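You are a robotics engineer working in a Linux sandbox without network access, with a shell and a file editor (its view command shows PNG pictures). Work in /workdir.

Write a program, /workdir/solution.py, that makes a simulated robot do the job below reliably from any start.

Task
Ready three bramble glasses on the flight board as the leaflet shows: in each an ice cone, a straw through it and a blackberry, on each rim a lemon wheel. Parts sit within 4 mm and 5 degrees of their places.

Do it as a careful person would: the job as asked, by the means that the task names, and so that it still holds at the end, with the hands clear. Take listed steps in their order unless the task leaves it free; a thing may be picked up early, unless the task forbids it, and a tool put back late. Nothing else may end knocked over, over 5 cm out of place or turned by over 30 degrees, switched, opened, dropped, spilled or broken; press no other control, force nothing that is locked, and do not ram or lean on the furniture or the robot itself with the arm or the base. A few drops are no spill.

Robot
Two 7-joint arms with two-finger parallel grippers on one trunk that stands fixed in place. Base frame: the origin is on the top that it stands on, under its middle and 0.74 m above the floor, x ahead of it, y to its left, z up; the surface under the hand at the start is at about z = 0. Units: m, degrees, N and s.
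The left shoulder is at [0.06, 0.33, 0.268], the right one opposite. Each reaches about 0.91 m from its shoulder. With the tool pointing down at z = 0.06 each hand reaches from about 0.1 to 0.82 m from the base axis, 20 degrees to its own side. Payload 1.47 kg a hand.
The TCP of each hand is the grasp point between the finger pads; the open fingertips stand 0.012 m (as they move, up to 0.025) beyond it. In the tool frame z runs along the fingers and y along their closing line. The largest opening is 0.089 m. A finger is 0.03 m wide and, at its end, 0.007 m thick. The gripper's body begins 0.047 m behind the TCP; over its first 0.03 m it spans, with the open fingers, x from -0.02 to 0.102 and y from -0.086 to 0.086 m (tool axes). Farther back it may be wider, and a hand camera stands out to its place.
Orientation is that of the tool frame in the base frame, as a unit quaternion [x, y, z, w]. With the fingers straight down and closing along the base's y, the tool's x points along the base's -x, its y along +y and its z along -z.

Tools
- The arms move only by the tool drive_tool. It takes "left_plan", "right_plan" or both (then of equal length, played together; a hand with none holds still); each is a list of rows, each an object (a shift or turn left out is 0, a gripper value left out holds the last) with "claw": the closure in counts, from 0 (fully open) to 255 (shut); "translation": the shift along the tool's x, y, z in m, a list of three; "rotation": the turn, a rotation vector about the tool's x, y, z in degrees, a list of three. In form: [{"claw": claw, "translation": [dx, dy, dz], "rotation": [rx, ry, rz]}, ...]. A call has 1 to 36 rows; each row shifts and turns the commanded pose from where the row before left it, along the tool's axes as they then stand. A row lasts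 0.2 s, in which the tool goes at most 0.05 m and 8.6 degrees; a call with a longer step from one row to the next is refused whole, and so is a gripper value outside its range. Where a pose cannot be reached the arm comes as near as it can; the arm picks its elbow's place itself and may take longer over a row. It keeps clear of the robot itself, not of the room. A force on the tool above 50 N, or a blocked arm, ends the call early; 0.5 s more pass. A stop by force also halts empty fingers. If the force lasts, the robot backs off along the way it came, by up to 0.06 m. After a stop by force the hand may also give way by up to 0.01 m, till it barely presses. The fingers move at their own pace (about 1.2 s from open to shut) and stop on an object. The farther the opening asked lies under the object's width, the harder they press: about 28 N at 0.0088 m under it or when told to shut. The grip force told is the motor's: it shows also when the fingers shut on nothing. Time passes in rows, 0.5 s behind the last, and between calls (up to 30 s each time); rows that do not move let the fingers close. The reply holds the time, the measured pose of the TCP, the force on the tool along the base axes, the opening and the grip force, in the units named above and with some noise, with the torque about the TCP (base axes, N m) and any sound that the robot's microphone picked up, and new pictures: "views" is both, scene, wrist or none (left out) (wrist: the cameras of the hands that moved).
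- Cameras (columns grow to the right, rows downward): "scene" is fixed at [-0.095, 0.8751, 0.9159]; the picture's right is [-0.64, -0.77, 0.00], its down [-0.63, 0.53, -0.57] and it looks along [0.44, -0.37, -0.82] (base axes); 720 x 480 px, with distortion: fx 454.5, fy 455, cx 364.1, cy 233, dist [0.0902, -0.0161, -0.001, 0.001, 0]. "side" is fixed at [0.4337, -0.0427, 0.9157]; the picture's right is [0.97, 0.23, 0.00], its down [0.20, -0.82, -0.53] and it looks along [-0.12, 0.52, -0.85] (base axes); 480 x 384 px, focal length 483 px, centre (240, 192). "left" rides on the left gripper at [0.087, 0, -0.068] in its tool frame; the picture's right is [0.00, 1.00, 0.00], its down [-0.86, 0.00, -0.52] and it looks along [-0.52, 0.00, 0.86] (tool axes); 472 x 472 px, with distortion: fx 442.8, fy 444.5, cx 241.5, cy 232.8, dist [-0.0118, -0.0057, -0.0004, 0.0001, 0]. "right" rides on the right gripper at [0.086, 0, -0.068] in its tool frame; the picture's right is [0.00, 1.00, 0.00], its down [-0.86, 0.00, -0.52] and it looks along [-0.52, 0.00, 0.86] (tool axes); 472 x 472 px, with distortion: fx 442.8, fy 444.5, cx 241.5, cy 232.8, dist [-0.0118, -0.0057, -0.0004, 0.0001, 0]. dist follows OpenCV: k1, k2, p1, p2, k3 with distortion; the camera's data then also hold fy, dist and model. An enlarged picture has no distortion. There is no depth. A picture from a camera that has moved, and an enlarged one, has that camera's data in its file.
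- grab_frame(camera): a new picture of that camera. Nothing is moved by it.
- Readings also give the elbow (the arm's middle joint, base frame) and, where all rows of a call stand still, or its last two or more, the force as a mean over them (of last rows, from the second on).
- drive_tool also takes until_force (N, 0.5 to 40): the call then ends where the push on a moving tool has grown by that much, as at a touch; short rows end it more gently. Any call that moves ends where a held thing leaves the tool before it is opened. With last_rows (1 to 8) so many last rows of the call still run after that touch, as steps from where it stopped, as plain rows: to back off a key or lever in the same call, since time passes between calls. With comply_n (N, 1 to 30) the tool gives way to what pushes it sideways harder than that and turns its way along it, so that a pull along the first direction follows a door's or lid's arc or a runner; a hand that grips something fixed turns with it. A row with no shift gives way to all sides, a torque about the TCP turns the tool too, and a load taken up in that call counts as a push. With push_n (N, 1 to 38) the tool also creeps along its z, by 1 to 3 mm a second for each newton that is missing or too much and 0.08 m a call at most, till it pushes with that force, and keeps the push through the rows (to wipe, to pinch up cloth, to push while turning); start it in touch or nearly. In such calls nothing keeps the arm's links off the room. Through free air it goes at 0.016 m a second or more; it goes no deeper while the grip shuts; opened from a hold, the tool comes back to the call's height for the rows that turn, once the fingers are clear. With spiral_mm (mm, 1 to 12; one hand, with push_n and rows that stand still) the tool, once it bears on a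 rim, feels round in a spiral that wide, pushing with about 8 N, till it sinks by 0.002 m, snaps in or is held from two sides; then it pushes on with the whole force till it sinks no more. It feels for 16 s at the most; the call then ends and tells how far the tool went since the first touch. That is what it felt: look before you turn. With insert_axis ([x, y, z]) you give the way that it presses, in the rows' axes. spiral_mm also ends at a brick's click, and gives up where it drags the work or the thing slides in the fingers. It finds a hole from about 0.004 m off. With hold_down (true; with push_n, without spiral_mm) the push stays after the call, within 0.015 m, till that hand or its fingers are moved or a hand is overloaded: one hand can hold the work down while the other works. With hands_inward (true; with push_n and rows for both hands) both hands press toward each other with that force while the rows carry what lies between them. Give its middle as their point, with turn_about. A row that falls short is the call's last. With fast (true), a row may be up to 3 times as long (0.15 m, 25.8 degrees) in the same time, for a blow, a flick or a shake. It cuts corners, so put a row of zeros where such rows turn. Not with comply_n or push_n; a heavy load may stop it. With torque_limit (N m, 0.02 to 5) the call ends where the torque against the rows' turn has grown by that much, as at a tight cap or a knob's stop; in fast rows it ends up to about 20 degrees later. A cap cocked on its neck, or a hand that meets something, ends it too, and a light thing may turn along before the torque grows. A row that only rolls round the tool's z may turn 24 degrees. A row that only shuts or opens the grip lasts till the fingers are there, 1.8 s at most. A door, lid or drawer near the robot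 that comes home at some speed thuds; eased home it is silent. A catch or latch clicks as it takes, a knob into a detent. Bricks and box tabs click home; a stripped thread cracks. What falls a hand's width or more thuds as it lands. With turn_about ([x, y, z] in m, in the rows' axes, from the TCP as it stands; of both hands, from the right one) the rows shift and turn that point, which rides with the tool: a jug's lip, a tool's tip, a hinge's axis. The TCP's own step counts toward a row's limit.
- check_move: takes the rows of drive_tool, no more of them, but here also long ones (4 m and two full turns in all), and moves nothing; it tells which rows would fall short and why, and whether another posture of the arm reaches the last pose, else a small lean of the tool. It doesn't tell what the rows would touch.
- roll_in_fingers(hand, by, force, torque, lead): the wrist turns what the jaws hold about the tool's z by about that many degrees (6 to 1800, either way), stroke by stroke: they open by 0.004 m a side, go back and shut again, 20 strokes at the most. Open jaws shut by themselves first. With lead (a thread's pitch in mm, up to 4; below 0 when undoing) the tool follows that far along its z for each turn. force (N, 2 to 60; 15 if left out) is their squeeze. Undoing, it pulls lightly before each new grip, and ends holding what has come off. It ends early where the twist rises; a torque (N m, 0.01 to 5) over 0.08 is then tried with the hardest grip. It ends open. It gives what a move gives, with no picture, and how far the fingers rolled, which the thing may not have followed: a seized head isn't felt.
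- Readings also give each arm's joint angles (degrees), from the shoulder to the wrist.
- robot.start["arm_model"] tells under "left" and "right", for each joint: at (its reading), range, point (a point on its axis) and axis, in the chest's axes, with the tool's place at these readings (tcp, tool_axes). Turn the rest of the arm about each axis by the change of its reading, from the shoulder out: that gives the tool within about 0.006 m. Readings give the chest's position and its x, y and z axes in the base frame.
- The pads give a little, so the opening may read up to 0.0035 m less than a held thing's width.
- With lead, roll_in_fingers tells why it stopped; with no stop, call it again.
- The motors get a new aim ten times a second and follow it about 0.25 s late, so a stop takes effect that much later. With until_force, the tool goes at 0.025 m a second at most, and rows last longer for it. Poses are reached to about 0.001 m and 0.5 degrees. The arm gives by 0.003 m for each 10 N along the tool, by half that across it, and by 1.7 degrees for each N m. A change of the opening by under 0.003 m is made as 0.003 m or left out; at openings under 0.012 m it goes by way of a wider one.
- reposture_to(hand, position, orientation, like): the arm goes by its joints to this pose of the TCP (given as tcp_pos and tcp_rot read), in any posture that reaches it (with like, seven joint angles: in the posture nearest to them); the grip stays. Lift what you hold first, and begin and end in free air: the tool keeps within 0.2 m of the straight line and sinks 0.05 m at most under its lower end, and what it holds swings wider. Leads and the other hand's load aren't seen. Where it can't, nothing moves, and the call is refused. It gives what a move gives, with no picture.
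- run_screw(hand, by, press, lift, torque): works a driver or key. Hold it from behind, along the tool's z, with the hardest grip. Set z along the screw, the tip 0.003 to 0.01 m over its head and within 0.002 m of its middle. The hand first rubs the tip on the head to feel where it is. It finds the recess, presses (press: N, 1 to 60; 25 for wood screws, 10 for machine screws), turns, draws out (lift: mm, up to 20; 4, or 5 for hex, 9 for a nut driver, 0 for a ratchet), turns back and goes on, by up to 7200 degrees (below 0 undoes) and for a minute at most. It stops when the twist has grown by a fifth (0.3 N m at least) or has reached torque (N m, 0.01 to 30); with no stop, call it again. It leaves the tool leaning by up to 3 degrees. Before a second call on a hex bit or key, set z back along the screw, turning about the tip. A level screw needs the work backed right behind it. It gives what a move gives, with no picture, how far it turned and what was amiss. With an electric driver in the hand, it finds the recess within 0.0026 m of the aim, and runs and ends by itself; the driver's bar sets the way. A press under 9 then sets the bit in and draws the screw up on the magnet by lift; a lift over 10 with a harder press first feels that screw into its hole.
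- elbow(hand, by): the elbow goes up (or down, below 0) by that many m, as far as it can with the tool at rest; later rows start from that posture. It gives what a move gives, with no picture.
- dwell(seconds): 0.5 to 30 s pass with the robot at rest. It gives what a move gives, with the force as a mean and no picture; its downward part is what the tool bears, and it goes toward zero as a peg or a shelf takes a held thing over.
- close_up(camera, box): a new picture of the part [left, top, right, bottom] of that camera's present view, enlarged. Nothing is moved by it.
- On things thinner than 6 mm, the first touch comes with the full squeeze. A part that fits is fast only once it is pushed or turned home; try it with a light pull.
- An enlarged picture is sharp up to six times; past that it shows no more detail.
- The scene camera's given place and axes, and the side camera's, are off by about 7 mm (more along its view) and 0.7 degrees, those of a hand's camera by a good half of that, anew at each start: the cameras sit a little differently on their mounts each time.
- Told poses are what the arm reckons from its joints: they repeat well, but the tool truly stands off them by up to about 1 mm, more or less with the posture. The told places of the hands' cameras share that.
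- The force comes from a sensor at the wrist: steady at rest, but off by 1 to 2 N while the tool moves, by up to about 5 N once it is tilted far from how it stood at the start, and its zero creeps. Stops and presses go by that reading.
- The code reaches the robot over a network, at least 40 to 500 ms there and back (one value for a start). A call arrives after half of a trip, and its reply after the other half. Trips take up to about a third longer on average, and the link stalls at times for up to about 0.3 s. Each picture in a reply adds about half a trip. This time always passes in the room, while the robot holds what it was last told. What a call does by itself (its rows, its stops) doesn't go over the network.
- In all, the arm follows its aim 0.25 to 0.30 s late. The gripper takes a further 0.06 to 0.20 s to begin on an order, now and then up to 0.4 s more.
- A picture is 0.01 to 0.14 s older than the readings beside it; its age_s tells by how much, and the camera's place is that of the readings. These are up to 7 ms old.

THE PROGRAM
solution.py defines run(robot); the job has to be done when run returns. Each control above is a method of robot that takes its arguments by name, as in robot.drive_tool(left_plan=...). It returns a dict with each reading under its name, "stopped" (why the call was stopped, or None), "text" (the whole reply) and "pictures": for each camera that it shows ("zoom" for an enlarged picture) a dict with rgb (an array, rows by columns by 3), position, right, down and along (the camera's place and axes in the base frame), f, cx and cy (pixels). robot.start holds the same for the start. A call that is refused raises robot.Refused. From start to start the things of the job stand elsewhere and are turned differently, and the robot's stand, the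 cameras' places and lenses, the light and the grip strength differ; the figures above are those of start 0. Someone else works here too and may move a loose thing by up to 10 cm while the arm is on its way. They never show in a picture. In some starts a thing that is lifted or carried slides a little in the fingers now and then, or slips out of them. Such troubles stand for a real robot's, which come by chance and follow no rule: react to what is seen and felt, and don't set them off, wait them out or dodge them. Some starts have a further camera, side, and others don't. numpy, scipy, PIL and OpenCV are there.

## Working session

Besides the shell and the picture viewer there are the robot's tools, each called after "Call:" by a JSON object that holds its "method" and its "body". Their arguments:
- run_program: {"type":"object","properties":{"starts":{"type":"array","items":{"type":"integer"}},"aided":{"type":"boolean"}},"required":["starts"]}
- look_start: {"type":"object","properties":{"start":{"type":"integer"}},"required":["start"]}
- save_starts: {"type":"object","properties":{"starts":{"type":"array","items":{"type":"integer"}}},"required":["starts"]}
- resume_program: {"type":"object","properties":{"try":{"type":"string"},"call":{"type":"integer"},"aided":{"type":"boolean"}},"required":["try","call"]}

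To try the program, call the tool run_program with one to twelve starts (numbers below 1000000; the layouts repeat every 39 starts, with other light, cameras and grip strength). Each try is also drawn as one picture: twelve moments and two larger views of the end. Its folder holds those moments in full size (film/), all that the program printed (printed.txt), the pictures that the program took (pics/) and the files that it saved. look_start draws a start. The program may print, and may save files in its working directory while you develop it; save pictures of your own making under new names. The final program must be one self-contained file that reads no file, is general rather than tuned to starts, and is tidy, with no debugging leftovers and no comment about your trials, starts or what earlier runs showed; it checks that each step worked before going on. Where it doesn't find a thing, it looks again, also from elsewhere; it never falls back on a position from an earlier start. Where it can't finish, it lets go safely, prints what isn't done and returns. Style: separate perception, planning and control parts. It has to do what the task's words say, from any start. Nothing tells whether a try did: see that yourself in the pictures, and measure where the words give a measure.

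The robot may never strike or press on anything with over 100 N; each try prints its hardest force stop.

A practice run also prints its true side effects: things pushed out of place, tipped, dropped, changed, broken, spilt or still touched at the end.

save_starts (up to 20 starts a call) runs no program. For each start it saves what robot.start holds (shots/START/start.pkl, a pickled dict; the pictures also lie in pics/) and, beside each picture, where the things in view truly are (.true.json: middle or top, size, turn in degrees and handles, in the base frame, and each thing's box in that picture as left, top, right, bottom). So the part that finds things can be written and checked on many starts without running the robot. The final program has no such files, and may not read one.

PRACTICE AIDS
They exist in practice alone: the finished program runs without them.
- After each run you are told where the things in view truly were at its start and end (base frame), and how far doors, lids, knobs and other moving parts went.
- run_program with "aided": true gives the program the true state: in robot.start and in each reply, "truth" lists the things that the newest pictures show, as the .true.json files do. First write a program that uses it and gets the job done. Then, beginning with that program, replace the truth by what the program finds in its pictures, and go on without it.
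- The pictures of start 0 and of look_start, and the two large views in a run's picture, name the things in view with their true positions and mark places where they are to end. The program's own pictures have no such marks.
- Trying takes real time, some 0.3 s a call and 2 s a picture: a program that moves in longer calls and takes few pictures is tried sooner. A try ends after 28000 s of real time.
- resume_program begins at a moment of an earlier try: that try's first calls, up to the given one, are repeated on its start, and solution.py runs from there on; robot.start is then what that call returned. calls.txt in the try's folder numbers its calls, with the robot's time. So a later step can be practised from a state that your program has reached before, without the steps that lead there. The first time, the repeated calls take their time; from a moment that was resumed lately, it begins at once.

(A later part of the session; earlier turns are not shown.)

View /workdir/pics/m1.png

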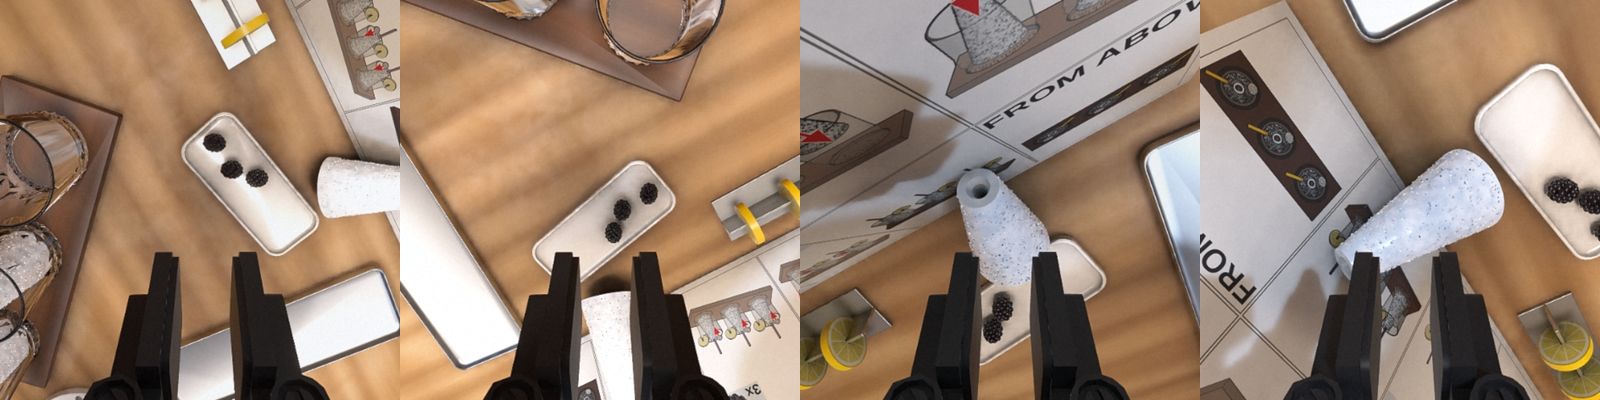

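```bash
cd /workdir && ls && wc -l parts/*.py && cat parts/00_head.py && cat parts/25_fallen.py
```

```text
dev
parts
parts_bak_049
parts_bak_053
parts_bak_054
parts_bak_057
parts_bak_060
parts_bak_066
parts_bak_072
pics
runs
shots
solution.py
start0
    73 parts/00_head.py
   133 parts/10_geometry.py
   137 parts/20_view.py
   130 parts/22_search.py
   265 parts/23_fit.py
   151 parts/24_find.py
   127 parts/25_fallen.py
   120 parts/26_scene.py
   365 parts/30_planning.py
   223 parts/35_handling.py
   303 parts/40_control.py
   763 parts/50_job.py
  2790 total
"""Readies three bramble glasses on the flight board, in the order that the leaflet shows.

Parts of this file: measures, geometry, perception, planning, control, and the job itself.
Lengths are in m, angles in rad unless a name says otherwise; places are in the base frame.
"""
import copy
from collections import Counter
from contextlib import suppress
from dataclasses import dataclass, field, replace
from functools import cached_property
from itertools import product

import cv2
import numpy as np
from scipy import ndimage
from scipy.optimize import least_squares
from scipy.spatial import ConvexHull
from scipy.spatial.transform import Rotation

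# ======================================================================================
# Measures of the parts, and their places according to the leaflet
# ======================================================================================

BOARD_LENGTH, BOARD_WIDTH, BOARD_TOP = 0.33, 0.11, 0.018
SEAT_PITCH, SEAT_RADIUS, SEAT_FLOOR = 0.11, 0.0372, 0.011
GLASS_HEIGHT, RIM_RADIUS, LIP_RADIUS = 0.096, 0.0396, 0.0012
CONE_HEIGHT, CONE_FOOT_RADIUS, CONE_TOP_RADIUS = 0.1, 0.028, 0.0108
CONE_TAPER, CONE_FLAT = (CONE_FOOT_RADIUS - CONE_TOP_RADIUS) / CONE_HEIGHT, np.radians(30)     # it has twelve flats
FUNNEL_RADIUS, FUNNEL_DEPTH, CONE_BORE = 0.0062, 0.005, 0.004
STRAW_LENGTH, STRAW_RADIUS, STRAW_BORE = 0.16, 0.003, 0.0024
WHEEL_RADIUS, WHEEL_THICKNESS, SLOT_END = 0.021, 0.007, 0.002
BERRY_AXES, BERRY_LOOK = np.array([0.011, 0.0095, 0.009]), 0.945      # its knobbly outline looks that much smaller

RIM_HEIGHT = SEAT_FLOOR + GLASS_HEIGHT      # of a seated glass
WEDGE_RATIO = 5.1       # a berry between cone and glass sinks this many times as far as the cone moves away
CONE_LEAD = 0.0029      # a cone is first set this far toward the berry's side
GLASS_LAG = 0.0008      # the straw stays behind when that cone is drawn back; the glass makes up for half of it
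TOLERANCE, ANGLE_TOLERANCE = 0.004, np.radians(5)


@dataclass(frozen=True, eq=False)
class Kind:
    """A kind of part. Its own z is up when it stands; the origin is its middle."""
    name: str
    height: float
    stock_height: float     # of its middle, where it is laid out
    pitch: float            # between neighbours in their holder
    final_height: float     # of its middle, when it is in place
    offset: float           # of its place from the glass's axis
    bearing: float          # of its place, from the board's long axis
    posts: tuple            # upright cylinders that cover it: x, y, radius, top
    balls: tuple            # balls that cover it: x, z, radius


BOARD = Kind("flight board", BOARD_TOP, 0.009, 0.0, 0.009, 0.0, 0.0,
             tuple((x, 0, BOARD_WIDTH / 2, BOARD_TOP / 2) for x in np.linspace(-0.112, 0.112, 9))
             + tuple((x * (BOARD_LENGTH / 2 - inset), y * (BOARD_WIDTH / 2 - inset), inset + 0.002, BOARD_TOP / 2)
                     for x, y, inset in product((-1, 1), (-1, 1), (0.008, 0.024))), ())
GLASS = Kind("glass", GLASS_HEIGHT, 0.048, 0.14, 0.059, 0.0, 0.0, ((0, 0, 0.041, 0.048),),
             ((0, -0.026, 0.043), (0, 0.026, 0.046)))
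CONE = Kind("ice cone", CONE_HEIGHT, 0.054, 0.09, 0.076, 0.0, 0.0,
            ((0, 0, 0.0125, 0.05), (0, 0, 0.0155, 0.04), (0, 0, 0.021, 0.022), (0, 0, 0.029, -0.01)),
            ((0, -0.037, 0.031), (0, 0, 0.024), (0, 0.035, 0.017)))
STRAW = Kind("straw", STRAW_LENGTH, 0.088, 0.045, 0.106, 0.0, 0.0, ((0, 0, 0.004, 0.08),),
             tuple((0, z, 0.005) for z in np.arange(-0.077, 0.08, 0.014)))
WHEEL = Kind("lemon wheel", 2 * WHEEL_RADIUS, 0.032, 0.045, 0.105, RIM_RADIUS, np.radians(34.4),
             tuple((x, 0, 0.005, 0.021 if abs(x) < 0.01 else 0.015) for x in (-0.017, -0.008, 0, 0.008, 0.017)),
             ((0, 0, 0.021),))
BERRY = Kind("blackberry", 2 * BERRY_AXES[2], 0.013, 0.046, 0.085, 0.027, np.radians(241.5),
             ((0, 0, 0.011, 0.009),), ((0, 0, 0.011),))
KINDS = (GLASS, CONE, STRAW, WHEEL, BERRY)      # in the leaflet's order
RESTS_ON = {GLASS: (), CONE: (GLASS,), STRAW: (GLASS, CONE), WHEEL: (GLASS,), BERRY: (GLASS, CONE)}

# ======================================================================================
# Perception: parts that have fallen
# ======================================================================================

def blurred(image, width):
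    return np.where(np.isfinite(image), cv2.GaussianBlur(np.nan_to_num(image), (0, 0), width), np.nan)


def spots_in(image, width):
    """What is left of the image when all that is `width` pixels wide or more is taken away."""
    return image - cv2.morphologyEx(np.nan_to_num(image), cv2.MORPH_OPEN, np.ones((width, width), np.uint8))


def dark_spots(view, width, low, high):
    return ramp(spots_in(6 - view.channel("light"), width), low, high)


def flanks(half_widths, heights):
    """Points on both sides of a part's axis."""
    return np.array([[0, side * y, z] for y, z in np.broadcast(half_widths, heights) for side in (-1, 1)])


def attitudes(tilts, step, turn=rot_y):
    return np.array([rot_z(yaw) @ turn(tilt) for tilt in np.radians(tilts)
                     for yaw in np.linspace(0, 2 * np.pi, int(360 / step * max(np.sin(tilt), 0.5)), False)])


@dataclass(frozen=True)
class Clue:
    """How a fallen part shows: `image` is high at the points `on` and low at each set of points in `off`."""
    kind: Kind
    image: callable
    on: np.ndarray
    off: tuple
    heights: tuple      # that its middle may have
    turns: np.ndarray   # that it may have


AXIS = np.linspace(-1, 1, 9)
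CLUES = (
    Clue(GLASS, lambda view: blurred(dark_spots(view, 5, 0.02, 0.12), 3),
         np.vstack([flanks(0.035, 0.03 * AXIS - 0.015), circle(0.031, -0.04, 16)]),
         (np.vstack([flanks(0.048, 0.04 * AXIS), flanks(0.015, 0.012 + 0.015 * AXIS)]),), (0.039,), attitudes([87], 8)),
    Clue(CONE, lambda view: blurred(view.channel("pale"), 2), flanks(0.015 - 0.008 * AXIS, 0.046 * AXIS),
         (flanks(0.027 - 0.009 * AXIS, 0.055 * AXIS),), (0.02, 0.028, 0.036), attitudes([101], 8)),
    Clue(STRAW, lambda view: blurred(spots_in(view.channel("purple"), 17), 2), 0.078 * AXIS[:, None] * UP,
         (np.array([-0.09 * UP, 0.09 * UP]),), np.arange(0.003, 0.13, 0.004), attitudes(np.arange(90, 0, -5), 3)),
    Clue(WHEEL, lambda view: blurred(view.channel("yellow"), 2), on_wheel(0.018, 12), (on_wheel(0.028, 8),),
         np.arange(0.012, 0.045, 0.004), attitudes([0, 20, 40], 15, rot_x)),
    Clue(WHEEL, lambda view: blurred(ramp(view.channel("light") - np.nanmedian(view.channel("light")), -0.2, 0.5), 1.5),
         np.vstack([on_wheel(0.017, 9, 0.003), on_wheel(0.009, 5, 0.003)]),
         (on_wheel(0.026, 12), [0, 0.003, -0.01] + 0.006 * AXIS[::2, None] * UP), (0.004, 0.009), attitudes([90], 10, rot_x)),
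    Clue(BERRY, lambda view: blurred(dark_spots(view, 45, 0.3, 1.2), 1.5), circle(0.006, 0, 8), (circle(0.015, 0, 12),),
         np.arange(0.008, 0.036, 0.004), attitudes([0], 60)))

# How a part can rest on the bare table: which of its axes has what angle to the vertical, and its middle's height.
RESTS = {GLASS: ((2, 87, 0.0385),), CONE: ((2, 99.8, 0.0191),), STRAW: ((2, 90, STRAW_RADIUS),), BERRY: ((2, 0, 0.0085),),
         WHEEL: ((1, 0, WHEEL_THICKNESS / 2), (1, 90, WHEEL_RADIUS))}


def least_fallen_quality(part):
    return {GLASS: 0.22, CONE: 0.38, STRAW: 0.5, WHEEL: 0.48 if part.lying else 0.3, BERRY: 0.45}[part.kind]


def search_fallen(clue, views, cells):
    """The poses that suit the clue best, well apart from each other."""
    images = [clue.image(view) for view in views]

    def mean_at(points):
        values = [np.nan_to_num(sample(image, view.project(points)), nan=0.1) for view, image in zip(views, images)]
        return (np.min(values, 0) + np.mean(values, 0)).mean(-1) / 2

    def score(turn):
        on, *off = (mean_at(middles[:, None] + points @ turn.T) for points in (clue.on, *clue.off))
        return on - np.max(off, 0) - (middles[:, 2] + (SOLIDS[clue.kind] @ turn[2]).min() < -0.004)

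    layers = [np.c_[cells, np.full(len(cells), z)] for z in clue.heights]
    core = circle(np.abs(clue.on[:, :2]).max() / 2, 0, 4)
    middles = np.vstack([layer[mean_at(layer[:, None] + core) > 0.3 * (clue.kind is not GLASS) - 0.01] for layer in layers])
    middles = np.random.default_rng(0).permutation(middles)[:2000000 // len(clue.turns)]
    scores, found = np.array([score(turn) for turn in clue.turns]) if len(middles) else np.zeros(1), []
    while len(found) < 8 and scores.max() > 0.15:
        turn, middle = np.unravel_index(scores.argmax(), scores.shape)
        found.append(Pose(middles[middle], clue.turns[turn]))
        scores[:, np.linalg.norm(middles - middles[middle], axis=1) < APART[clue.kind]] = 0
    return found


def fit_fallen(part, views):
    """Fits a part that may lie or lean in any way. A rest on the bare table is preferred if it fits as well."""
    kind, pose = part.kind, part.pose
    for share in (1, 0.5):
        turn = share * {STRAW: 0.03, WHEEL: 0.15, BERRY: 0.5}.get(kind, 0.07)
        swivels = [swivel(axis, turn) for axis in pose.rot.T[{WHEEL: [0, 2], BERRY: [2]}.get(kind, [0, 1])]]
        best = fit_outline(TRACES[kind], views, pose, on_table(0.002 * share) + [slide(UP, 0.003 * share)] + swivels, 5)
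        pose = best.pose
    for index, angle, height in RESTS[kind]:
        axis = pose.rot[:, index]
        change = np.arccos(np.clip(axis[2], -1, 1)) - np.radians(angle if axis[2] > -0.7 else 180)
        if abs(change) < 0.4 and abs(pose.pos[2] - height) < 0.007:
            rest = Pose(at_height(pose.pos, height), matrix_of(change * unit(np.cross(axis, UP) + 1e-9)) @ pose.rot)
            fit = fit_standing(Part(kind, rest), views, 0.001)
            best = fit if fit.quality > 0.85 * best.quality else best
    return best


def find_fallen(kind, views, grid, room):
    """The parts of one kind that seem to lie or lean on the grid, the plainest first."""
    cells = grid.places(np.argwhere(np.ones(grid.shape)))
    fits = [fit_fallen(Part(kind, pose), views) for clue in CLUES if clue.kind is kind
            for pose in search_fallen(clue, views, cells[room.admits(cells.T, 0.02)])]
    return [Part(kind, fit.pose) for fit in sorted(fits, key=lambda fit: -fit.quality)
            if fit.quality > 0.8 * least_fallen_quality(Part(kind, fit.pose)) and fit.shown > 0.5]


def with_slot(pose, views):
    """A wheel's pose, turned about its axis to where the pictures show the slot."""
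    turns, contrast = rot_y(np.radians(np.arange(0.0, 360, 2))), 0
    for view in views:
        facing = unit(view.eye().pos - pose.pos) @ pose.rot[:, 1]
        strips = np.array([[[x, np.sign(facing) * WHEEL_THICKNESS / 2, -r] for r in np.linspace(0.003, 0.016, 10)]
                           for x in (-0.0045, -0.003, -0.0015, 0.0015, 0.003, 0.0045)])
        pixels = view.project(pose.apply(np.einsum("tij,srj->stri", turns, strips)))
        values = np.stack([sample(view.channel(name), pixels) for name in ("grey", "gold")], -1).reshape(3, 2, -1, 10, 2)
        left, middle, right = np.nan_to_num(values.mean(1))
        contrast += abs(facing) * np.minimum(*(np.linalg.norm(middle - side, axis=2).mean(1) for side in (left, right)))
    return Pose(pose.pos, pose.rot @ turns[np.argmax(contrast)])
```

```bash
cd /workdir && cat parts/35_handling.py
```

```text
@dataclass(frozen=True)
class Grip:
    """How the fingers take a kind of part."""
    height: float       # of the point that the pads cover, in the part's frame
    bite: float         # how far the fingertips reach past that point
    wide: float         # the opening on the way in
    asks: tuple         # the openings to ask for, one after the other, till the squeeze is enough
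    squeeze: float      # in N
    holds: tuple        # the least and the greatest opening at which the fingers rest on the part
    loose: float        # the opening that lets go
    rises: tuple        # over the pick, from where the hand looks at the part: first and last
    descents: tuple     # over the place, likewise
    leans: tuple        # in degrees, the preferred one first
    aside: float = 0.0  # leaning fingers shift by this times the lean's sine, to keep their lower corners high


GRIPS = {
    GLASS: Grip(0.032, 0.012, FULL_OPENING, (0.07,), 10, (0.075, 0.084), FULL_OPENING, (0.11, 0.04), (0.11, 0.015),
                (0, -15, -30, 15, -42, 30)),
    CONE: Grip(0.040, 0.013, 0.05, (0.0,), 10, (0.022, 0.036), 0.036, (0.11, 0.035), (0.1, 0.012),
               (0, -15, 15, -30, 30)),
    STRAW: Grip(0.065, 0.015, 0.026, (0.0052, 0.0045, 0.0045, 0.0045), 2, (0.005, 0.0075), 0.016, (0.085, 0.04),
                (0.135, 0.108), (0, 15, -15)),
    WHEEL: Grip(0.0055, 0.0, 0.024, (0.007,) + (0.0063,) * 6, 1.2, (0.0064, 0.009), 0.014, (0.09, 0.028), (0.06, 0.028),
                (0, -15, 15, -30, 30, 45, -45)),
    BERRY: Grip(0.0, 0.004, 0.036, (), 0.72, (0.0165, 0.0229), 0.026, (0.09, 0.028), (0.06, 0.012),
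                (-15, 15, -30, 30, -45, 45, 0), aside=0.014),
}
STEEP_LEANS = (40, 30, -55, -70, -90, 90, -105, 105, 70, -120, 120)
LYING_GRIPS = {
    **GRIPS,
    GLASS: replace(GRIPS[GLASS], height=0.026, bite=0.006, holds=(0.071, 0.084), leans=STEEP_LEANS),
    CONE: replace(GRIPS[CONE], height=0.025, bite=0.008, wide=0.06, holds=(0.022, 0.048), loose=0.054, leans=STEEP_LEANS),
    STRAW: replace(GRIPS[STRAW], height=0.06, bite=0.012, leans=(0, -15, 15, -35, -50, -60, -70, 30, 45, -90, 90, -110)),
    WHEEL: Grip(0.0, 0.0015, 0.0575, (), 1.0, (0.039, 0.0445), 0.052, (0.09, 0.028), (), (35, 40, 30), aside=-0.0223),
}   # a lying wheel is taken by its rind, between the fingers' lower corners
WHEEL_ROLLS = np.radians(sorted(range(-165, 181, 15), key=abs))
CONE_TIP = Grip(0.046, 0.0015, 0.029, (0.018,), 5, (0.02, 0.027), 0.029, (0.085, 0.015), (), (0, -15, 15, -30, 30, -45, 45))


def grip_of(part):
    return (LYING_GRIPS if part.lying else GRIPS)[part.kind]


def grasp_of(grip, turn, lean):
    """The tool's pose in the part's frame."""
    rot = tool_axes(turn, lean)
    offset = [-grip.aside * np.sin(lean), 0, grip.bite - fingertip_reach(np.mean(grip.holds))]
    return Pose(grip.height * UP + rot @ offset, rot)


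def like_turns(kind):
    """Turns about its own z after which a part of this kind is the same as before."""
    step = {WHEEL: np.pi, BERRY: np.pi, CONE: CONE_FLAT}.get(kind, np.radians(15))
    return step * np.arange(round(2 * np.pi / step))


def cone_lead(yaw):
    return CONE_LEAD * heading(yaw + BERRY.bearing + CONE_FLAT / 2)


@dataclass
class Target:
    """Where a part is to go: in the glass with this axis, the leaflet's long axis lying at the bearing `yaw`."""
    kind: Kind
    axis: np.ndarray
    yaw: float

    def poses(self):
        """A berry slides to the middle of the cone's flat that it falls on, so one flat is to face its place."""
        kind, direction = self.kind, self.yaw + (BERRY if self.kind is CONE else self.kind).bearing
        pos = at_height(self.axis, kind.final_height) + kind.offset * heading(direction)
        if kind is BERRY:
            return [Pose(pos, rot_z(direction + turn) @ rot_x(roll))       # it rolls as it falls, so any roll will do
                    for roll in np.radians([0, -15, 15, -30, 30, -45, 45, -60, 60]) for turn in (np.pi / 2, -np.pi / 2)]
        return [standing(pos, direction + turn) for turn in like_turns(kind)]

    def release(self, pose, grasp):
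        """The tool's pose at which the part is let go.

        The fingers do not fit between cone and glass: they come as low as they can, and a berry drops the last bit."""
        tool = pose @ grasp
        if self.kind is not BERRY:
            return tool
        grip, margin = GRIPS[BERRY], 0.002
        outline = ([(x, 0) for x in np.linspace(-0.015, 0.015, 13)]
                   + [(x, back) for x in (-0.015, 0.015) for back in np.linspace(0, 0.02, 11)])
        points = tool.apply([[x, side * y, fingertip_reach(grip.holds[1]) - back] for x, back in outline
                             for y in (grip.holds[1] / 2 - 0.001, grip.loose / 2 + 0.008) for side in (-1, 1)])
        radii, cone_radii = (np.linalg.norm((points - axis)[:, :2], axis=1)
                             for axis in (self.axis, self.axis + cone_lead(self.yaw)))
        flank = np.interp(cone_radii - margin, [CONE_TOP_RADIUS, CONE_FOOT_RADIUS],
                          CONE.final_height + CONE_SOLID[[-1, 0], 2])
        floor = np.where(radii > RIM_RADIUS - LIP_RADIUS - margin, RIM_HEIGHT + margin, flank)
        return tool.shifted((floor - points[:, 2]).max() * UP)

    def stands(self, grasp):
        stands = []
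        for pose in self.poses():
            if (pose @ grasp).rot[2, 2] < (-0.3 if self.kind is STRAW else -0.6):
                tool = self.release(pose, grasp)
                drop = tool.pos[2] - (pose @ grasp).pos[2]
                cost = 200 * max(drop - 0.025, 0) + 4 * max(tool.rot[2, 0] - 0.1, 0) * (self.kind is STRAW)
                stands.append(Stand(tool.rot, [tool.pos + GRIPS[self.kind].descents[0] * UP, tool.pos], cost, note=pose))
        return stands


@dataclass
class Spots:
    """Poses in which a part may be set down for the time being; the more upright, the better."""
    kind: Kind
    poses: list

    def stands(self, grasp):
        tools = [pose @ grasp for pose in self.poses]
        return [Stand(tool.rot, [tool.pos + GRIPS[self.kind].rises[0] * UP, tool.pos], 2 * pose.tilt, note=pose)
                for pose, tool in zip(self.poses, tools) if tool.rot[2, 2] < -0.3 and abs(tool.rot[2, 1]) < 0.2]


def upright_grasps(part, in_passing=False):
    """For each lean of the fingers, the grasps that the part's symmetry allows.

    A berry is taken by its ends; if it is only to be set down elsewhere, any way will do."""
    grip, turns = GRIPS[part.kind], like_turns(part.kind) + np.pi / 2 * (part.kind is BERRY)
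    leans = grip.leans
    if part.kind is BERRY and in_passing:
        turns, leans = like_turns(GLASS), leans + (60, -60)
    return [[grasp_of(grip, turn, lean) for turn in turns] for lean in np.radians(leans)]


def fallen_grasps(part):
    """Grasps from the side of the part's top, with the closing line level and the fingertips just clear of the ground.

    A wheel can be gripped from any side, and then be rolled upright step by step.
    A long part that is gripped squarely can only be laid elsewhere, and is taken by its middle for that."""
    kind, grip, grasps = part.kind, grip_of(part), []
    ground = part.pose.apply(SOLIDS[kind])[:, 2].min() + 0.0008
    corners = [[x, 0, fingertip_reach(np.mean(grip.holds))] for x in (-0.015, 0.015)]
    if kind is WHEEL:
        rolls, leans, turn = WHEEL_ROLLS, grip.leans if part.lying else [0], np.pi / 2 * part.lying
    else:
        rolls, leans, turn = [0.0], grip.leans, bearing(part.pose.rot[2])
    for roll, lean, side in product(rolls, np.radians(leans), (0, np.pi)):
        how = replace(grip, height=0.0) if abs(lean) > 1.3 else grip
        tool = Pose(part.pos, part.pose.rot @ rot_y(roll)) @ grasp_of(how, turn + side, lean)
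        if tool.rot[2, 2] < -0.45 and (abs(tool.rot[2, 1]) < 0.15 or not part.lying):
            grasps.append([part.pose.inverse() @ tool.shifted(max(ground - tool.apply(corners)[:, 2].min(), 0) * UP)])
    return grasps


def pick_stands(part, grasps):
    tools = [part.pose @ grasp for grasp in grasps]
    return [Stand(tool.rot, [tool.pos + GRIPS[part.kind].rises[0] * UP, tool.pos], note=grasp)
            for grasp, tool in zip(grasps, tools)]


def plan_pick(part, target, pick_space, place_space, now):
    """Stands to take the part from, such that it can be brought to the target afterwards; the best first.

    After a miss, another one comes first."""
    grip, options = grip_of(part), []
    choices = upright_grasps(part, isinstance(target, Spots)) if part.upright else fallen_grasps(part)
    for rank, grasps in enumerate(choices):
        penalty = 0.2 * rank
        if len(options) > part.misses and options[0].cost < penalty + 1.2:
            break
        picks = best_stands(pick_space, pick_stands(part, grasps), hand_balls(grip.wide), now)
        if not picks:
            continue
        places = best_stands(place_space, target.stands(picks[0].note), hand_balls(grip.loose), picks[0].posture, count=1)
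        options += [replace(pick, cost=pick.cost + place.cost + penalty) for pick in picks for place in places]
        options.sort(key=lambda stand: stand.cost)
    first = part.misses % max(len(options), 1)
    return options[first:] + options[:first]


def plan_feel(cone, space, now):
    """Stands from which the hand can grip a cone and turn to and fro round it; the more upright, the better it feels."""
    balls = hand_balls(GRIPS[CONE].wide)
    balls = np.vstack([np.c_[balls[:, :3] @ rot_z(turn * CONE_FLAT), balls[:, 3]] for turn in (-0.4, 0.4)])
    stands = [replace(stand, cost=10 * stand.note.rot[2, 0] ** 2)
              for grasps in upright_grasps(cone) for stand in pick_stands(cone, grasps)]
    return best_stands(space, stands, balls, now)


def cone_tip_stands(cone, direction):
    """Stands to pinch a cone's top from, round its straw, with the jaws closing along this bearing."""
    frame, stands = standing(at_height(cone.pos, CONE.final_height), direction), []
    for turn in (np.pi / 2, -np.pi / 2):
        for rank, lean in enumerate(np.radians(CONE_TIP.leans)):
            tool = frame @ grasp_of(CONE_TIP, turn, lean)
            stands.append(Stand(tool.rot, [tool.pos + CONE_TIP.rises[0] * UP, tool.pos], cost=0.3 * rank))
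    return stands


def plan_parking(space, now, busy):
    """Stands that keep an arm high, near its shoulder, and as far as can be from the space over the busy places."""
    side, hand, outward = space.side, hand_balls(FULL_OPENING), np.sign(SHOULDER[space.side][1])
    q = np.concatenate([postures(side, SHOULDER[side] + radius * heading(angle) + rise * UP, tool_axes(angle + turn))[::3]
                        for angle in outward * np.radians([75, 50, 25, 10, 0]) for radius in (0.3, 0.24)
                        for rise in (0.1, 0.2) for turn in np.arange(4) * np.pi / 2])
    gap = space.gap(q, hand)
    q, gap = q[gap > 0], gap[gap > 0]
    centres, radii = arm_balls(side, q, hand)
    leeway = np.mean([np.minimum(post_gaps(centres, radii, np.array([[*place[:2], 0, 0.55]])), 0.3) for place in busy], 0)
    cost = awkwardness(side, q, now) + tightness(gap) - 15 * leeway
    return [Stand(None, [], posture=q[k]) for k in np.argsort(cost)[:40:5]]


def look_stands(point, distances, slants, turns, toward=None):
    """Stands from which the camera looks at the point, standing off the vertical by `slants` toward `turns`."""
    stands = []
    for rank, distance in enumerate(distances):
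        for slant in slants:
            for turn in turns:
                rot = tool_axes(turn, slant - CAMERA_SLANT)
                along = rot @ [-np.sin(CAMERA_SLANT), 0, np.cos(CAMERA_SLANT)]
                place = point - distance * along - rot @ CAMERA_IN_TOOL
                cost = 0.5 * rank + 2 * abs(slant - slants[0]) + (0 if toward is None else 2 - 2 * np.cos(turn - toward))
                stands.append(Stand(rot, [place], cost))
    return stands
```

```bash
cd /workdir && sed -n 1,400p parts/50_job.py
```

```text
# ======================================================================================
# The job: getting to know the table
# ======================================================================================

TABLE = ((-0.05, -0.55), (0.68, 1.08))      # corners of the stretch that is searched
LEAST_BOARD_SCORE = 0.6


class Scout:
    """Looks round with the hand camera and keeps the scene up to date."""

    def __init__(self, arm):
        self.arm, self.hand, self.scene, self.room = arm, arm.hand, arm.scene, arm.scene.room
        self.oriented = False       # whether the camera's errors are known

    def survey(self):
        scene, camera = self.scene, self.hand.camera
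        views = self.find_wall() + self.sweep()
        learn_wood(camera, views)
        self.room.measure(views)
        scene.set_board(Part(BOARD, self.find_board(views, Grid(*TABLE, 0.004), LEAST_BOARD_SCORE)))
        glasses = [Part(GLASS, standing(place))
                   for score, place in search(GLASS, views, Grid(*TABLE), GLASS.stock_height, 0.005)[:3] if score > 0.3]
        round_board = self.look_round_board()
        self.calibrate(views + round_board, glasses)
        for kind in KINDS:
            guesses = find_standing(kind, views, Grid(*TABLE), self.room)
            self.take_stock(kind, [part.pos for part in guesses])
        self.bound_clutter()
        for glass in scene.stocked(GLASS)[:1]:
            close = self.look_twice(at_height(glass.pos, GLASS_HEIGHT), 0.2)
            self.calibrate(views + round_board + close, scene.stocked(GLASS))

    def calibrate(self, views, glasses):
        calibrate(self.hand.camera, views, [self.scene.board] + glasses, self.scene.hiding)
        self.scene.surveyed, self.oriented = self.scene.board.pose, True

    def bound_clutter(self):
        """Where the job's things are laid out, nothing else stands."""
        places = [part.pos for part in self.scene.stock if part.upright] + [station.seat for station in self.scene.stations]
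        self.room.clutter_y = min(self.room.clutter_y, *(place[1] - 0.06 for place in places))

    def orient(self):
        """Gets to know this camera by what the other one has found, unless it is known already."""
        if self.oriented:
            return
        scene, views = self.scene, self.look_round_board()
        views += self.look_twice(at_height(scene.board.pos, RIM_HEIGHT), 0.24)
        if not views:
            raise NoWay
        learn_wood(self.hand.camera, views)
        self.calibrate(views, scene.placed(GLASS))

    def find_wall(self):
        """Looks to the left, farther and farther, till the table is seen to end."""
        centres, radii = arm_balls(self.hand.side, self.hand.posture[None], hand_balls(self.hand.opening))
        self.room.wall_y = max(self.room.wall_y, (centres[0, :, 1] + radii).max() + 0.015)
        views = []
        for _ in range(4):
            before = self.room.wall_y
            views.append(self.arm.look_at((0.3, min(before + 0.12, 0.9), 0), (0.55, 0.6), (0.55, 0.7)))
            learn_wood(self.hand.camera, views)
            self.room.measure(views)
            if self.room.wall_y < before + 0.03:
                break
        return views

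    def spots(self, pitch):
        """Places all over the stretch of table where the job's things may be, in the order of a sweep."""
        xs = np.linspace(0.18, 0.42, round(0.24 / pitch) + 1)
        ys = self.room.wall_y - 0.16 - np.arange(0, 0.73, pitch)
        return [np.array([x, y, 0.0]) for row, y in enumerate(ys) for x in xs[::(-1) ** row]]

    def sweep(self, distance=0.48):
        views = []
        for spot in self.spots(0.24):
            with suppress(Setback):
                views.append(self.arm.look_at(spot, (distance, distance + 0.06)))
        return views

    def find_board(self, views, grid, least_score):
        for distance in (0.42, 0.54, None):
            score, pose = search_board(views, grid) if views else (0, None)
            if score > least_score:
                return pose
            if distance:
                views = self.sweep(distance)
        raise Missing(BOARD)

    def find_board_again(self):
        """Looks near where the board was. What stands on it by now hides much of it."""
        board = self.scene.board
        views = self.look_twice(board.pos, 0.5)
        found = self.find_board(views, Grid(board.pos[:2] - 0.32, board.pos[:2] + 0.32, 0.004), 0.55 * LEAST_BOARD_SCORE)
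        found = standing(found.pos, board.pose.yaw + wrap(found.yaw - board.pose.yaw, np.pi))
        views += self.look_twice(found.pos, 0.4)
        fit = fit_standing(Part(BOARD, found), [view.among(self.scene.hiding(board)) for view in views], 0.005)
        if not fit.confirms(BOARD):
            raise Missing(BOARD)
        self.scene.see_board(fit.pose)

    def look_round_board(self):
        """Views of the board from several sides and heights."""
        middle = (self.scene.board.pos + self.scene.stations[-1].seat) / 2
        outward, views = bearing(middle - SHOULDER[self.hand.side]), []
        for turn, height, lean in ((-110, 0.22, 0), (0, 0.22, 0), (110, 0.22, 0), (45, 0.14, -20), (-45, 0.3, -20)):
            stands = [Stand(tool_axes(outward + np.radians(turn + off), np.radians(lean)), [middle + (height + up) * UP],
                            cost=abs(off) / 30 + 10 * up) for off in (0, -20, 20, -40, 40) for up in (0, 0.05, 0.1)]
            with suppress(Setback):
                self.arm.go_to_best(stands)
                views.append(self.hand.view())
        return views

    def look_twice(self, spot, distance, slants=(0.3, 0.15, 0.5), sides=(None, None)):
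        """Views of the spot from two sides, or as many as the arm can get."""
        views = []
        for side in sides:
            with suppress(Setback):
                views.append(self.arm.look_at(spot, distance * np.array([1, 1.2, 1.45]), slants, side, *views))
        return views

    def take_stock(self, kind, guesses, fallen=False):
        """Finds the parts of this kind that are not on the board, looking at the guessed places first.

        What does not show plainly from two sides is looked at again, and counts only if nothing better turns up."""
        scene, sure, doubtful, visited = self.scene, [], [], []
        wanted, spots = len(scene.stations) - len(scene.placed(kind)), guesses + self.spots(0.18)

        def new(place, parts=(), places=()):
            return all(level_distance(place, other) > APART[kind] for other in [part.pos for part in parts] + list(places))

        while spots and len(sure) < wanted:
            spot = spots.pop(0)
            if not new(spot, sure, visited):
                continue
            visited.append(spot)
            views = self.look_twice(at_height(spot, kind.stock_height), 0.33, (0.3, 0.15, 0.5, 0.7, 0.9))
            around = spot[:2] - 0.2, spot[:2] + 0.2
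            for part in find_loose(kind, views, Grid(*around), self.room):
                if not new(part.pos, sure + scene.placed(kind)):
                    continue
                if plain_in_all(part, views):
                    sure.append(part)
                elif new(part.pos, places=scene.empty_places):
                    doubtful.insert(0, part)
                    spots.insert(0, part.pos)
            if fallen and views and len(sure) < wanted:
                for part in find_fallen(kind, views, Grid(*around, 0.004), self.room):
                    if len(sure) < wanted and new(part.pos, sure + scene.placed(kind)) and self.examine(part):
                        (sure if new(part.pos, sure, scene.empty_places) else doubtful).insert(0, part)
        for part in doubtful:
            sure += [part] * new(part.pos, sure)
        scene.stock = [part for part in scene.stock if part.kind is not kind] + sure[:wanted]

    def examine(self, part):
        """Measures a fallen part from close by; tells whether it is really there."""
        slants, sides = (0.45, 0.3, 0.15), (None, None)
        if part.kind is WHEEL and not part.lying:
            slants, sides = (0.8, 0.6, 0.45), part.pose.yaw + np.array([1, -1]) * np.pi / 2
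        views = self.look_twice(part.pos, 0.17 + 0.8 * part.kind.height, slants, sides)
        if len(views) < 2:
            return False
        fit = fit_fallen(part, [view.among(self.scene.hiding(part)) for view in views])
        part.pose = with_slot(fit.pose, views) if part.kind is WHEEL else fit.pose
        return fit.shown > 0.5 and fit.quality > least_fallen_quality(part)

    def inspect(self, station, kinds):
        """Measures these parts of the station from two sides, and from farther off if one does not show.

        Heights are counted from the glass's rim. Returns the parts that were not seen."""
        scene, glass = self.scene, station.parts[GLASS]
        unseen = [station.parts[kind] for kind in kinds]
        side = scene.yaw + kinds[-1].bearing
        sides = (side - 1.1, side + 1.1) if kinds[-1].offset else (None, None)
        for distance, slants in ((0.22, (0.45, 0.3, 0.6)), (0.28, (0.3, 0.15, 0.7))):
            views = self.look_twice(at_height(station.seat, 0.11), distance, slants, sides)

            def measured(fit_of, part):
                return fit_of(part, [view.among(scene.hiding(part)) for view in views], 0.003)

            board = measured(fit_standing, scene.board) if GLASS in kinds else None
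            if board and board.confirms(BOARD):
                scene.see_board(board.pose)
            rim = measured(fit_freely, glass)
            if not rim.confirms(GLASS):
                continue
            level = 0.0 if glass in unseen else GLASS.final_height - rim.pose.pos[2]
            glass.pose = rim.pose.shifted(level * UP)
            for part in list(unseen):
                fit = rim if part is glass else measured(fit_freely, part)
                if fit.confirms(part.kind):
                    part.pose = fit.pose.shifted(level * UP)
                    unseen.remove(part)
            if not unseen:
                break
        return unseen


# ======================================================================================
# The job: taking a part and putting it in its place
# ======================================================================================

class Handler:
    """Takes parts up and puts them down, looking and feeling at each stage."""

    def __init__(self, arm):
        self.arm, self.hand, self.scene = arm, arm.hand, arm.scene
        self.load = None        # the held part
        self.held = None        # its pose in the tool frame
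        self.grip = None        # how it is held
        self.origin = None      # its pose before it was taken
        self.skews = []         # how far sideways of the jaws' middle the camera has seen gripped cones

    def hover(self, tool, height):
        self.hand.settle_at(tool.pos + height * UP, tool.rot)

    def sight(self, part, spread, view):
        """Measures where a resting part stands; tells whether the view has shown it.

        A flat line of sight tells little of the distance, so a small change of that is not believed."""
        slant = view.slant(part.pose.apply(part.kind.height / 2 * UP))
        if part.kind is GLASS and slant > STEEP_ENOUGH:
            return False
        others = self.scene.hiding(part) + ([self.load] if self.load else [])
        fit = fit_standing(part, [view.among(others)], spread)
        if fit.refutes(part.kind):
            raise Missing(part.kind, part)
        if not fit.confirms(part.kind):
            return False
        if part is self.scene.board:
            self.scene.see_board(fit.pose)
        else:
            shift, toward = fit.pose.pos - part.pos, heading(bearing(view.eye().pos - part.pos))
            doubt = ramp(slant, 0.7, 0.95) * (part.kind is not STRAW and np.linalg.norm(shift) < 0.007)
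            part.pose = fit.pose.shifted(-doubt * (shift @ toward) * toward)
        return True

    def sight_load(self, view):
        """Measures how the held part sits in the fingers now."""
        load = self.load
        load.pose = view.tool @ self.held
        fit = fit_held(load, view.among(self.scene.hiding(load)))
        if fit.confirms(load.kind):
            load.pose, self.held = fit.pose, view.tool.inverse() @ fit.pose
        elif not self.hand.holds(self.grip):
            raise Dropped

    def close(self, grip):
        """Closes the fingers; tells whether they hold something of the right width."""
        if grip.asks:
            self.hand.close_on(grip.asks, grip.squeeze)
        else:
            self.hand.close_gently(*grip.holds, grip.squeeze)
        return self.hand.holds(grip)

    def approach(self, part, stands):
        """Brings the open fingers round the part from the first stand that can be reached; returns that grasp.

        For a lying part they feel for the ground, and come back by as much as they will lengthen in closing."""
        hand, grip = self.hand, grip_of(part)
        hand.set_opening(grip.wide)
        grasp, seen = self.arm.travel(stands).note, part.lying
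        for rise in grip.rises:
            self.hover(part.pose @ grasp, rise)
            seen |= self.sight(part, 0.0015 if seen else 0.003, hand.view())
        if not seen:
            raise Missing(part.kind, part)
        tool = part.pose @ grasp
        self.hover(tool, grip.rises[-1])
        growth = (fingertip_reach(grip.wide) - fingertip_reach(np.mean(grip.holds))) * tool.rot[2, 2]
        if hand.feel_toward(tool.pos - 0.002 * UP * (part.lying and part.kind is STRAW), 3):
            if hand.pos[2] > tool.pos[2] + (0.01 if part.lying else 0.004):
                raise Missing(part.kind, part)
            hand.move(hand.pos + (0.0005 + growth) * UP, speed=0.02)
        return grasp

    def feel_flats(self, cone, space):
        """A cone's flats do not show in pictures, but the jaws close farthest where they lie on two of them."""
        hand, grip, turns, widths = self.hand, GRIPS[CONE], [], []
        grasp = self.approach(cone, plan_feel(cone, space, hand.posture))
        for turn in (np.arange(6) - 2.5) / 6 * CONE_FLAT:
            tool = Pose(cone.pos, rot_z(turn) @ cone.pose.rot) @ grasp
            hand.move(tool.pos, tool.rot)
            if not self.close(grip):
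                raise Missing(CONE, cone)
            turns.append(turn + rotvec_of(hand.rot @ tool.rot.T)[2])
            widths.append(hand.opening + 2 * CONE_TAPER * (hand.pos[2] - tool.pos[2]))
            hand.set_opening(grip.loose)
        flat = flat_of(np.array(turns), np.array(widths), np.arccos(-grasp.rot[2, 2]))
        cone.pose, cone.felt = Pose(cone.pos, rot_z(flat) @ cone.pose.rot), True
        hand.move(hand.pos + grip.rises[0] * UP, (cone.pose @ grasp).rot, 0.1)

    def take(self, part, target, obstacles):
        """Picks the part up in such a way that it can be brought to the target."""
        hand, kind, grip = self.hand, part.kind, grip_of(part)
        spaces = [replace(self.arm.space(), posts=posts) for posts in obstacles]
        if kind is CONE and part.upright and not part.felt:
            self.feel_flats(part, spaces[0])
        self.approach(part, plan_pick(part, target, *spaces, hand.posture))
        if not self.close(grip):
            raise Missing(kind, part)
        pose = part.pose
        if part.upright:
            view = hand.view().among(self.scene.hiding(part))
            fit = fit_gripped(part, view)
            pose = fit.pose if fit.confirms(kind) else pose
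            if kind is CONE:
                self.learn_skew(part, view)
        self.scene.forget(part)
        self.load, self.grip, self.origin, self.held = part, grip, part.pose, hand.pose.inverse() @ pose
        hand.move(hand.pos + grip.rises[0] * UP, speed=0.1)
        self.sight_load(hand.view())

    def put(self, station):
        """Puts the load in its place; returns the stand, noted with the tool's pose at the release.

        If the load slips out over that, it may well have fallen into place."""
        part, kind = self.load, self.load.kind
        stands = self.scene.target(kind, station).stands(self.held.inverse())
        stand = self.arm.go_to_best(stands, self.grip.loose, station.receivers(kind), part)

        def place():
            return min(self.scene.target(kind, station).poses(), key=lambda pose: np.linalg.norm(pose.rot - stand.note.rot))

        with suppress(Dropped):
            self.insert(station.base(kind), lambda: self.scene.target(kind, station).release(place(), self.held.inverse()))
        part.pose, station.parts[kind] = place(), part
        return replace(stand, note=self.let_go(self.grip.loose, 0.07))

    def insert(self, base, goal):
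        """Brings the load down into or onto its base. `goal` gives the tool's pose there, by the newest measures."""
        hand, kind, descents = self.hand, self.load.kind, self.grip.descents
        for trial in (0, 0.0015, -0.0015):
            view = hand.view()
            self.sight_load(view)
            self.sight(base, 0.0025, view)
            self.hover(goal(), descents[-1])
            view = hand.view()
            self.sight_load(view)
            if kind is not GLASS:
                self.sight(base, 0.001, view)
            if self.lower(goal().shifted(trial * grip_axes(view.tool)[0])):
                return
            hand.move(at_height(hand.pos, goal().pos[2] + descents[0]), speed=0.1)
        raise Setback(f"a {kind.name} does not go into its place")

    def lower(self, tool):
        """Lowers the load from just over its place till it rests; tells whether it has gone all the way."""
        hand, kind = self.hand, self.load.kind
        self.hover(tool, GRIPS[kind].descents[-1])
        if kind is GLASS:
            return self.seat_glass(tool)
        if kind is BERRY:
            hand.feel_toward(tool.pos + 0.001 * UP, 3, 0.015)
            if hand.pos[2] < tool.pos[2] + 0.004:
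                hand.settle_finely(tool.pos, tool.rot, tool.rot[:, 1])
            return hand.pos[2] < tool.pos[2] + 0.004
        if not hand.feel_toward(tool.pos - 0.006 * UP, 3, 0.015) and kind is CONE:
            return False
        if kind is CONE and hand.pos[2] < tool.pos[2] + 0.006:
            hand.settle_at(at_height(tool.pos, hand.pos[2] + 0.0003), tool.rot, 0.02)
        return hand.pos[2] < tool.pos[2] + 0.006

    def seat_glass(self, tool):
        """A carried glass hangs a little askew, so its foot may land on the seat's edge; then it is moved off that."""
        hand, aim, (along, across) = self.hand, tool.pos, grip_axes(tool)
        seated, step = aim[2] + 0.004, 0.0
        for _ in range(9):
            if not hand.feel_toward(aim - 0.006 * UP, 3, 0.015):
                break
            if hand.pos[2] < seated:
                return True
            seated = max(seated, hand.pos[2] - 0.005)
            side = hand.bearing_side(hand.pos[2] - BOARD_TOP)
            step = -np.sign(side @ along) * (0.0025 if step * (side @ along) <= 0 else 0.0014)
            aim = aim + step * along - 0.0008 * (side @ across) * across
            hand.move(at_height(aim, hand.pos[2]), speed=0.02)
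        return False

    def let_go(self, opening, rise):
        """Opens the fingers and draws back; returns the tool's pose at the release."""
        self.hand.set_opening(opening)
        self.load, released = None, self.hand.pose
        self.hand.move(released.pos + rise * UP, speed=0.1)
        return released

    def set_down(self, spots):
        """Stands the load on one of the spots, where it counts as stock again."""
        hand, part, grip = self.hand, self.load, self.grip
        part.pose = hand.pose @ self.held
        pose = self.arm.go_to_best(spots.stands(self.held.inverse()), grip.loose, load=part).note
        self.sight_load(hand.view())
        tool = pose @ self.held.inverse()
        self.hover(tool, grip.rises[-1])
        hand.feel_toward(tool.pos - 0.0015 * UP, 3)
        part.pose = pose
        self.scene.stock.append(part)
        self.let_go(grip.loose, grip.rises[0])

    def put_back(self):
```

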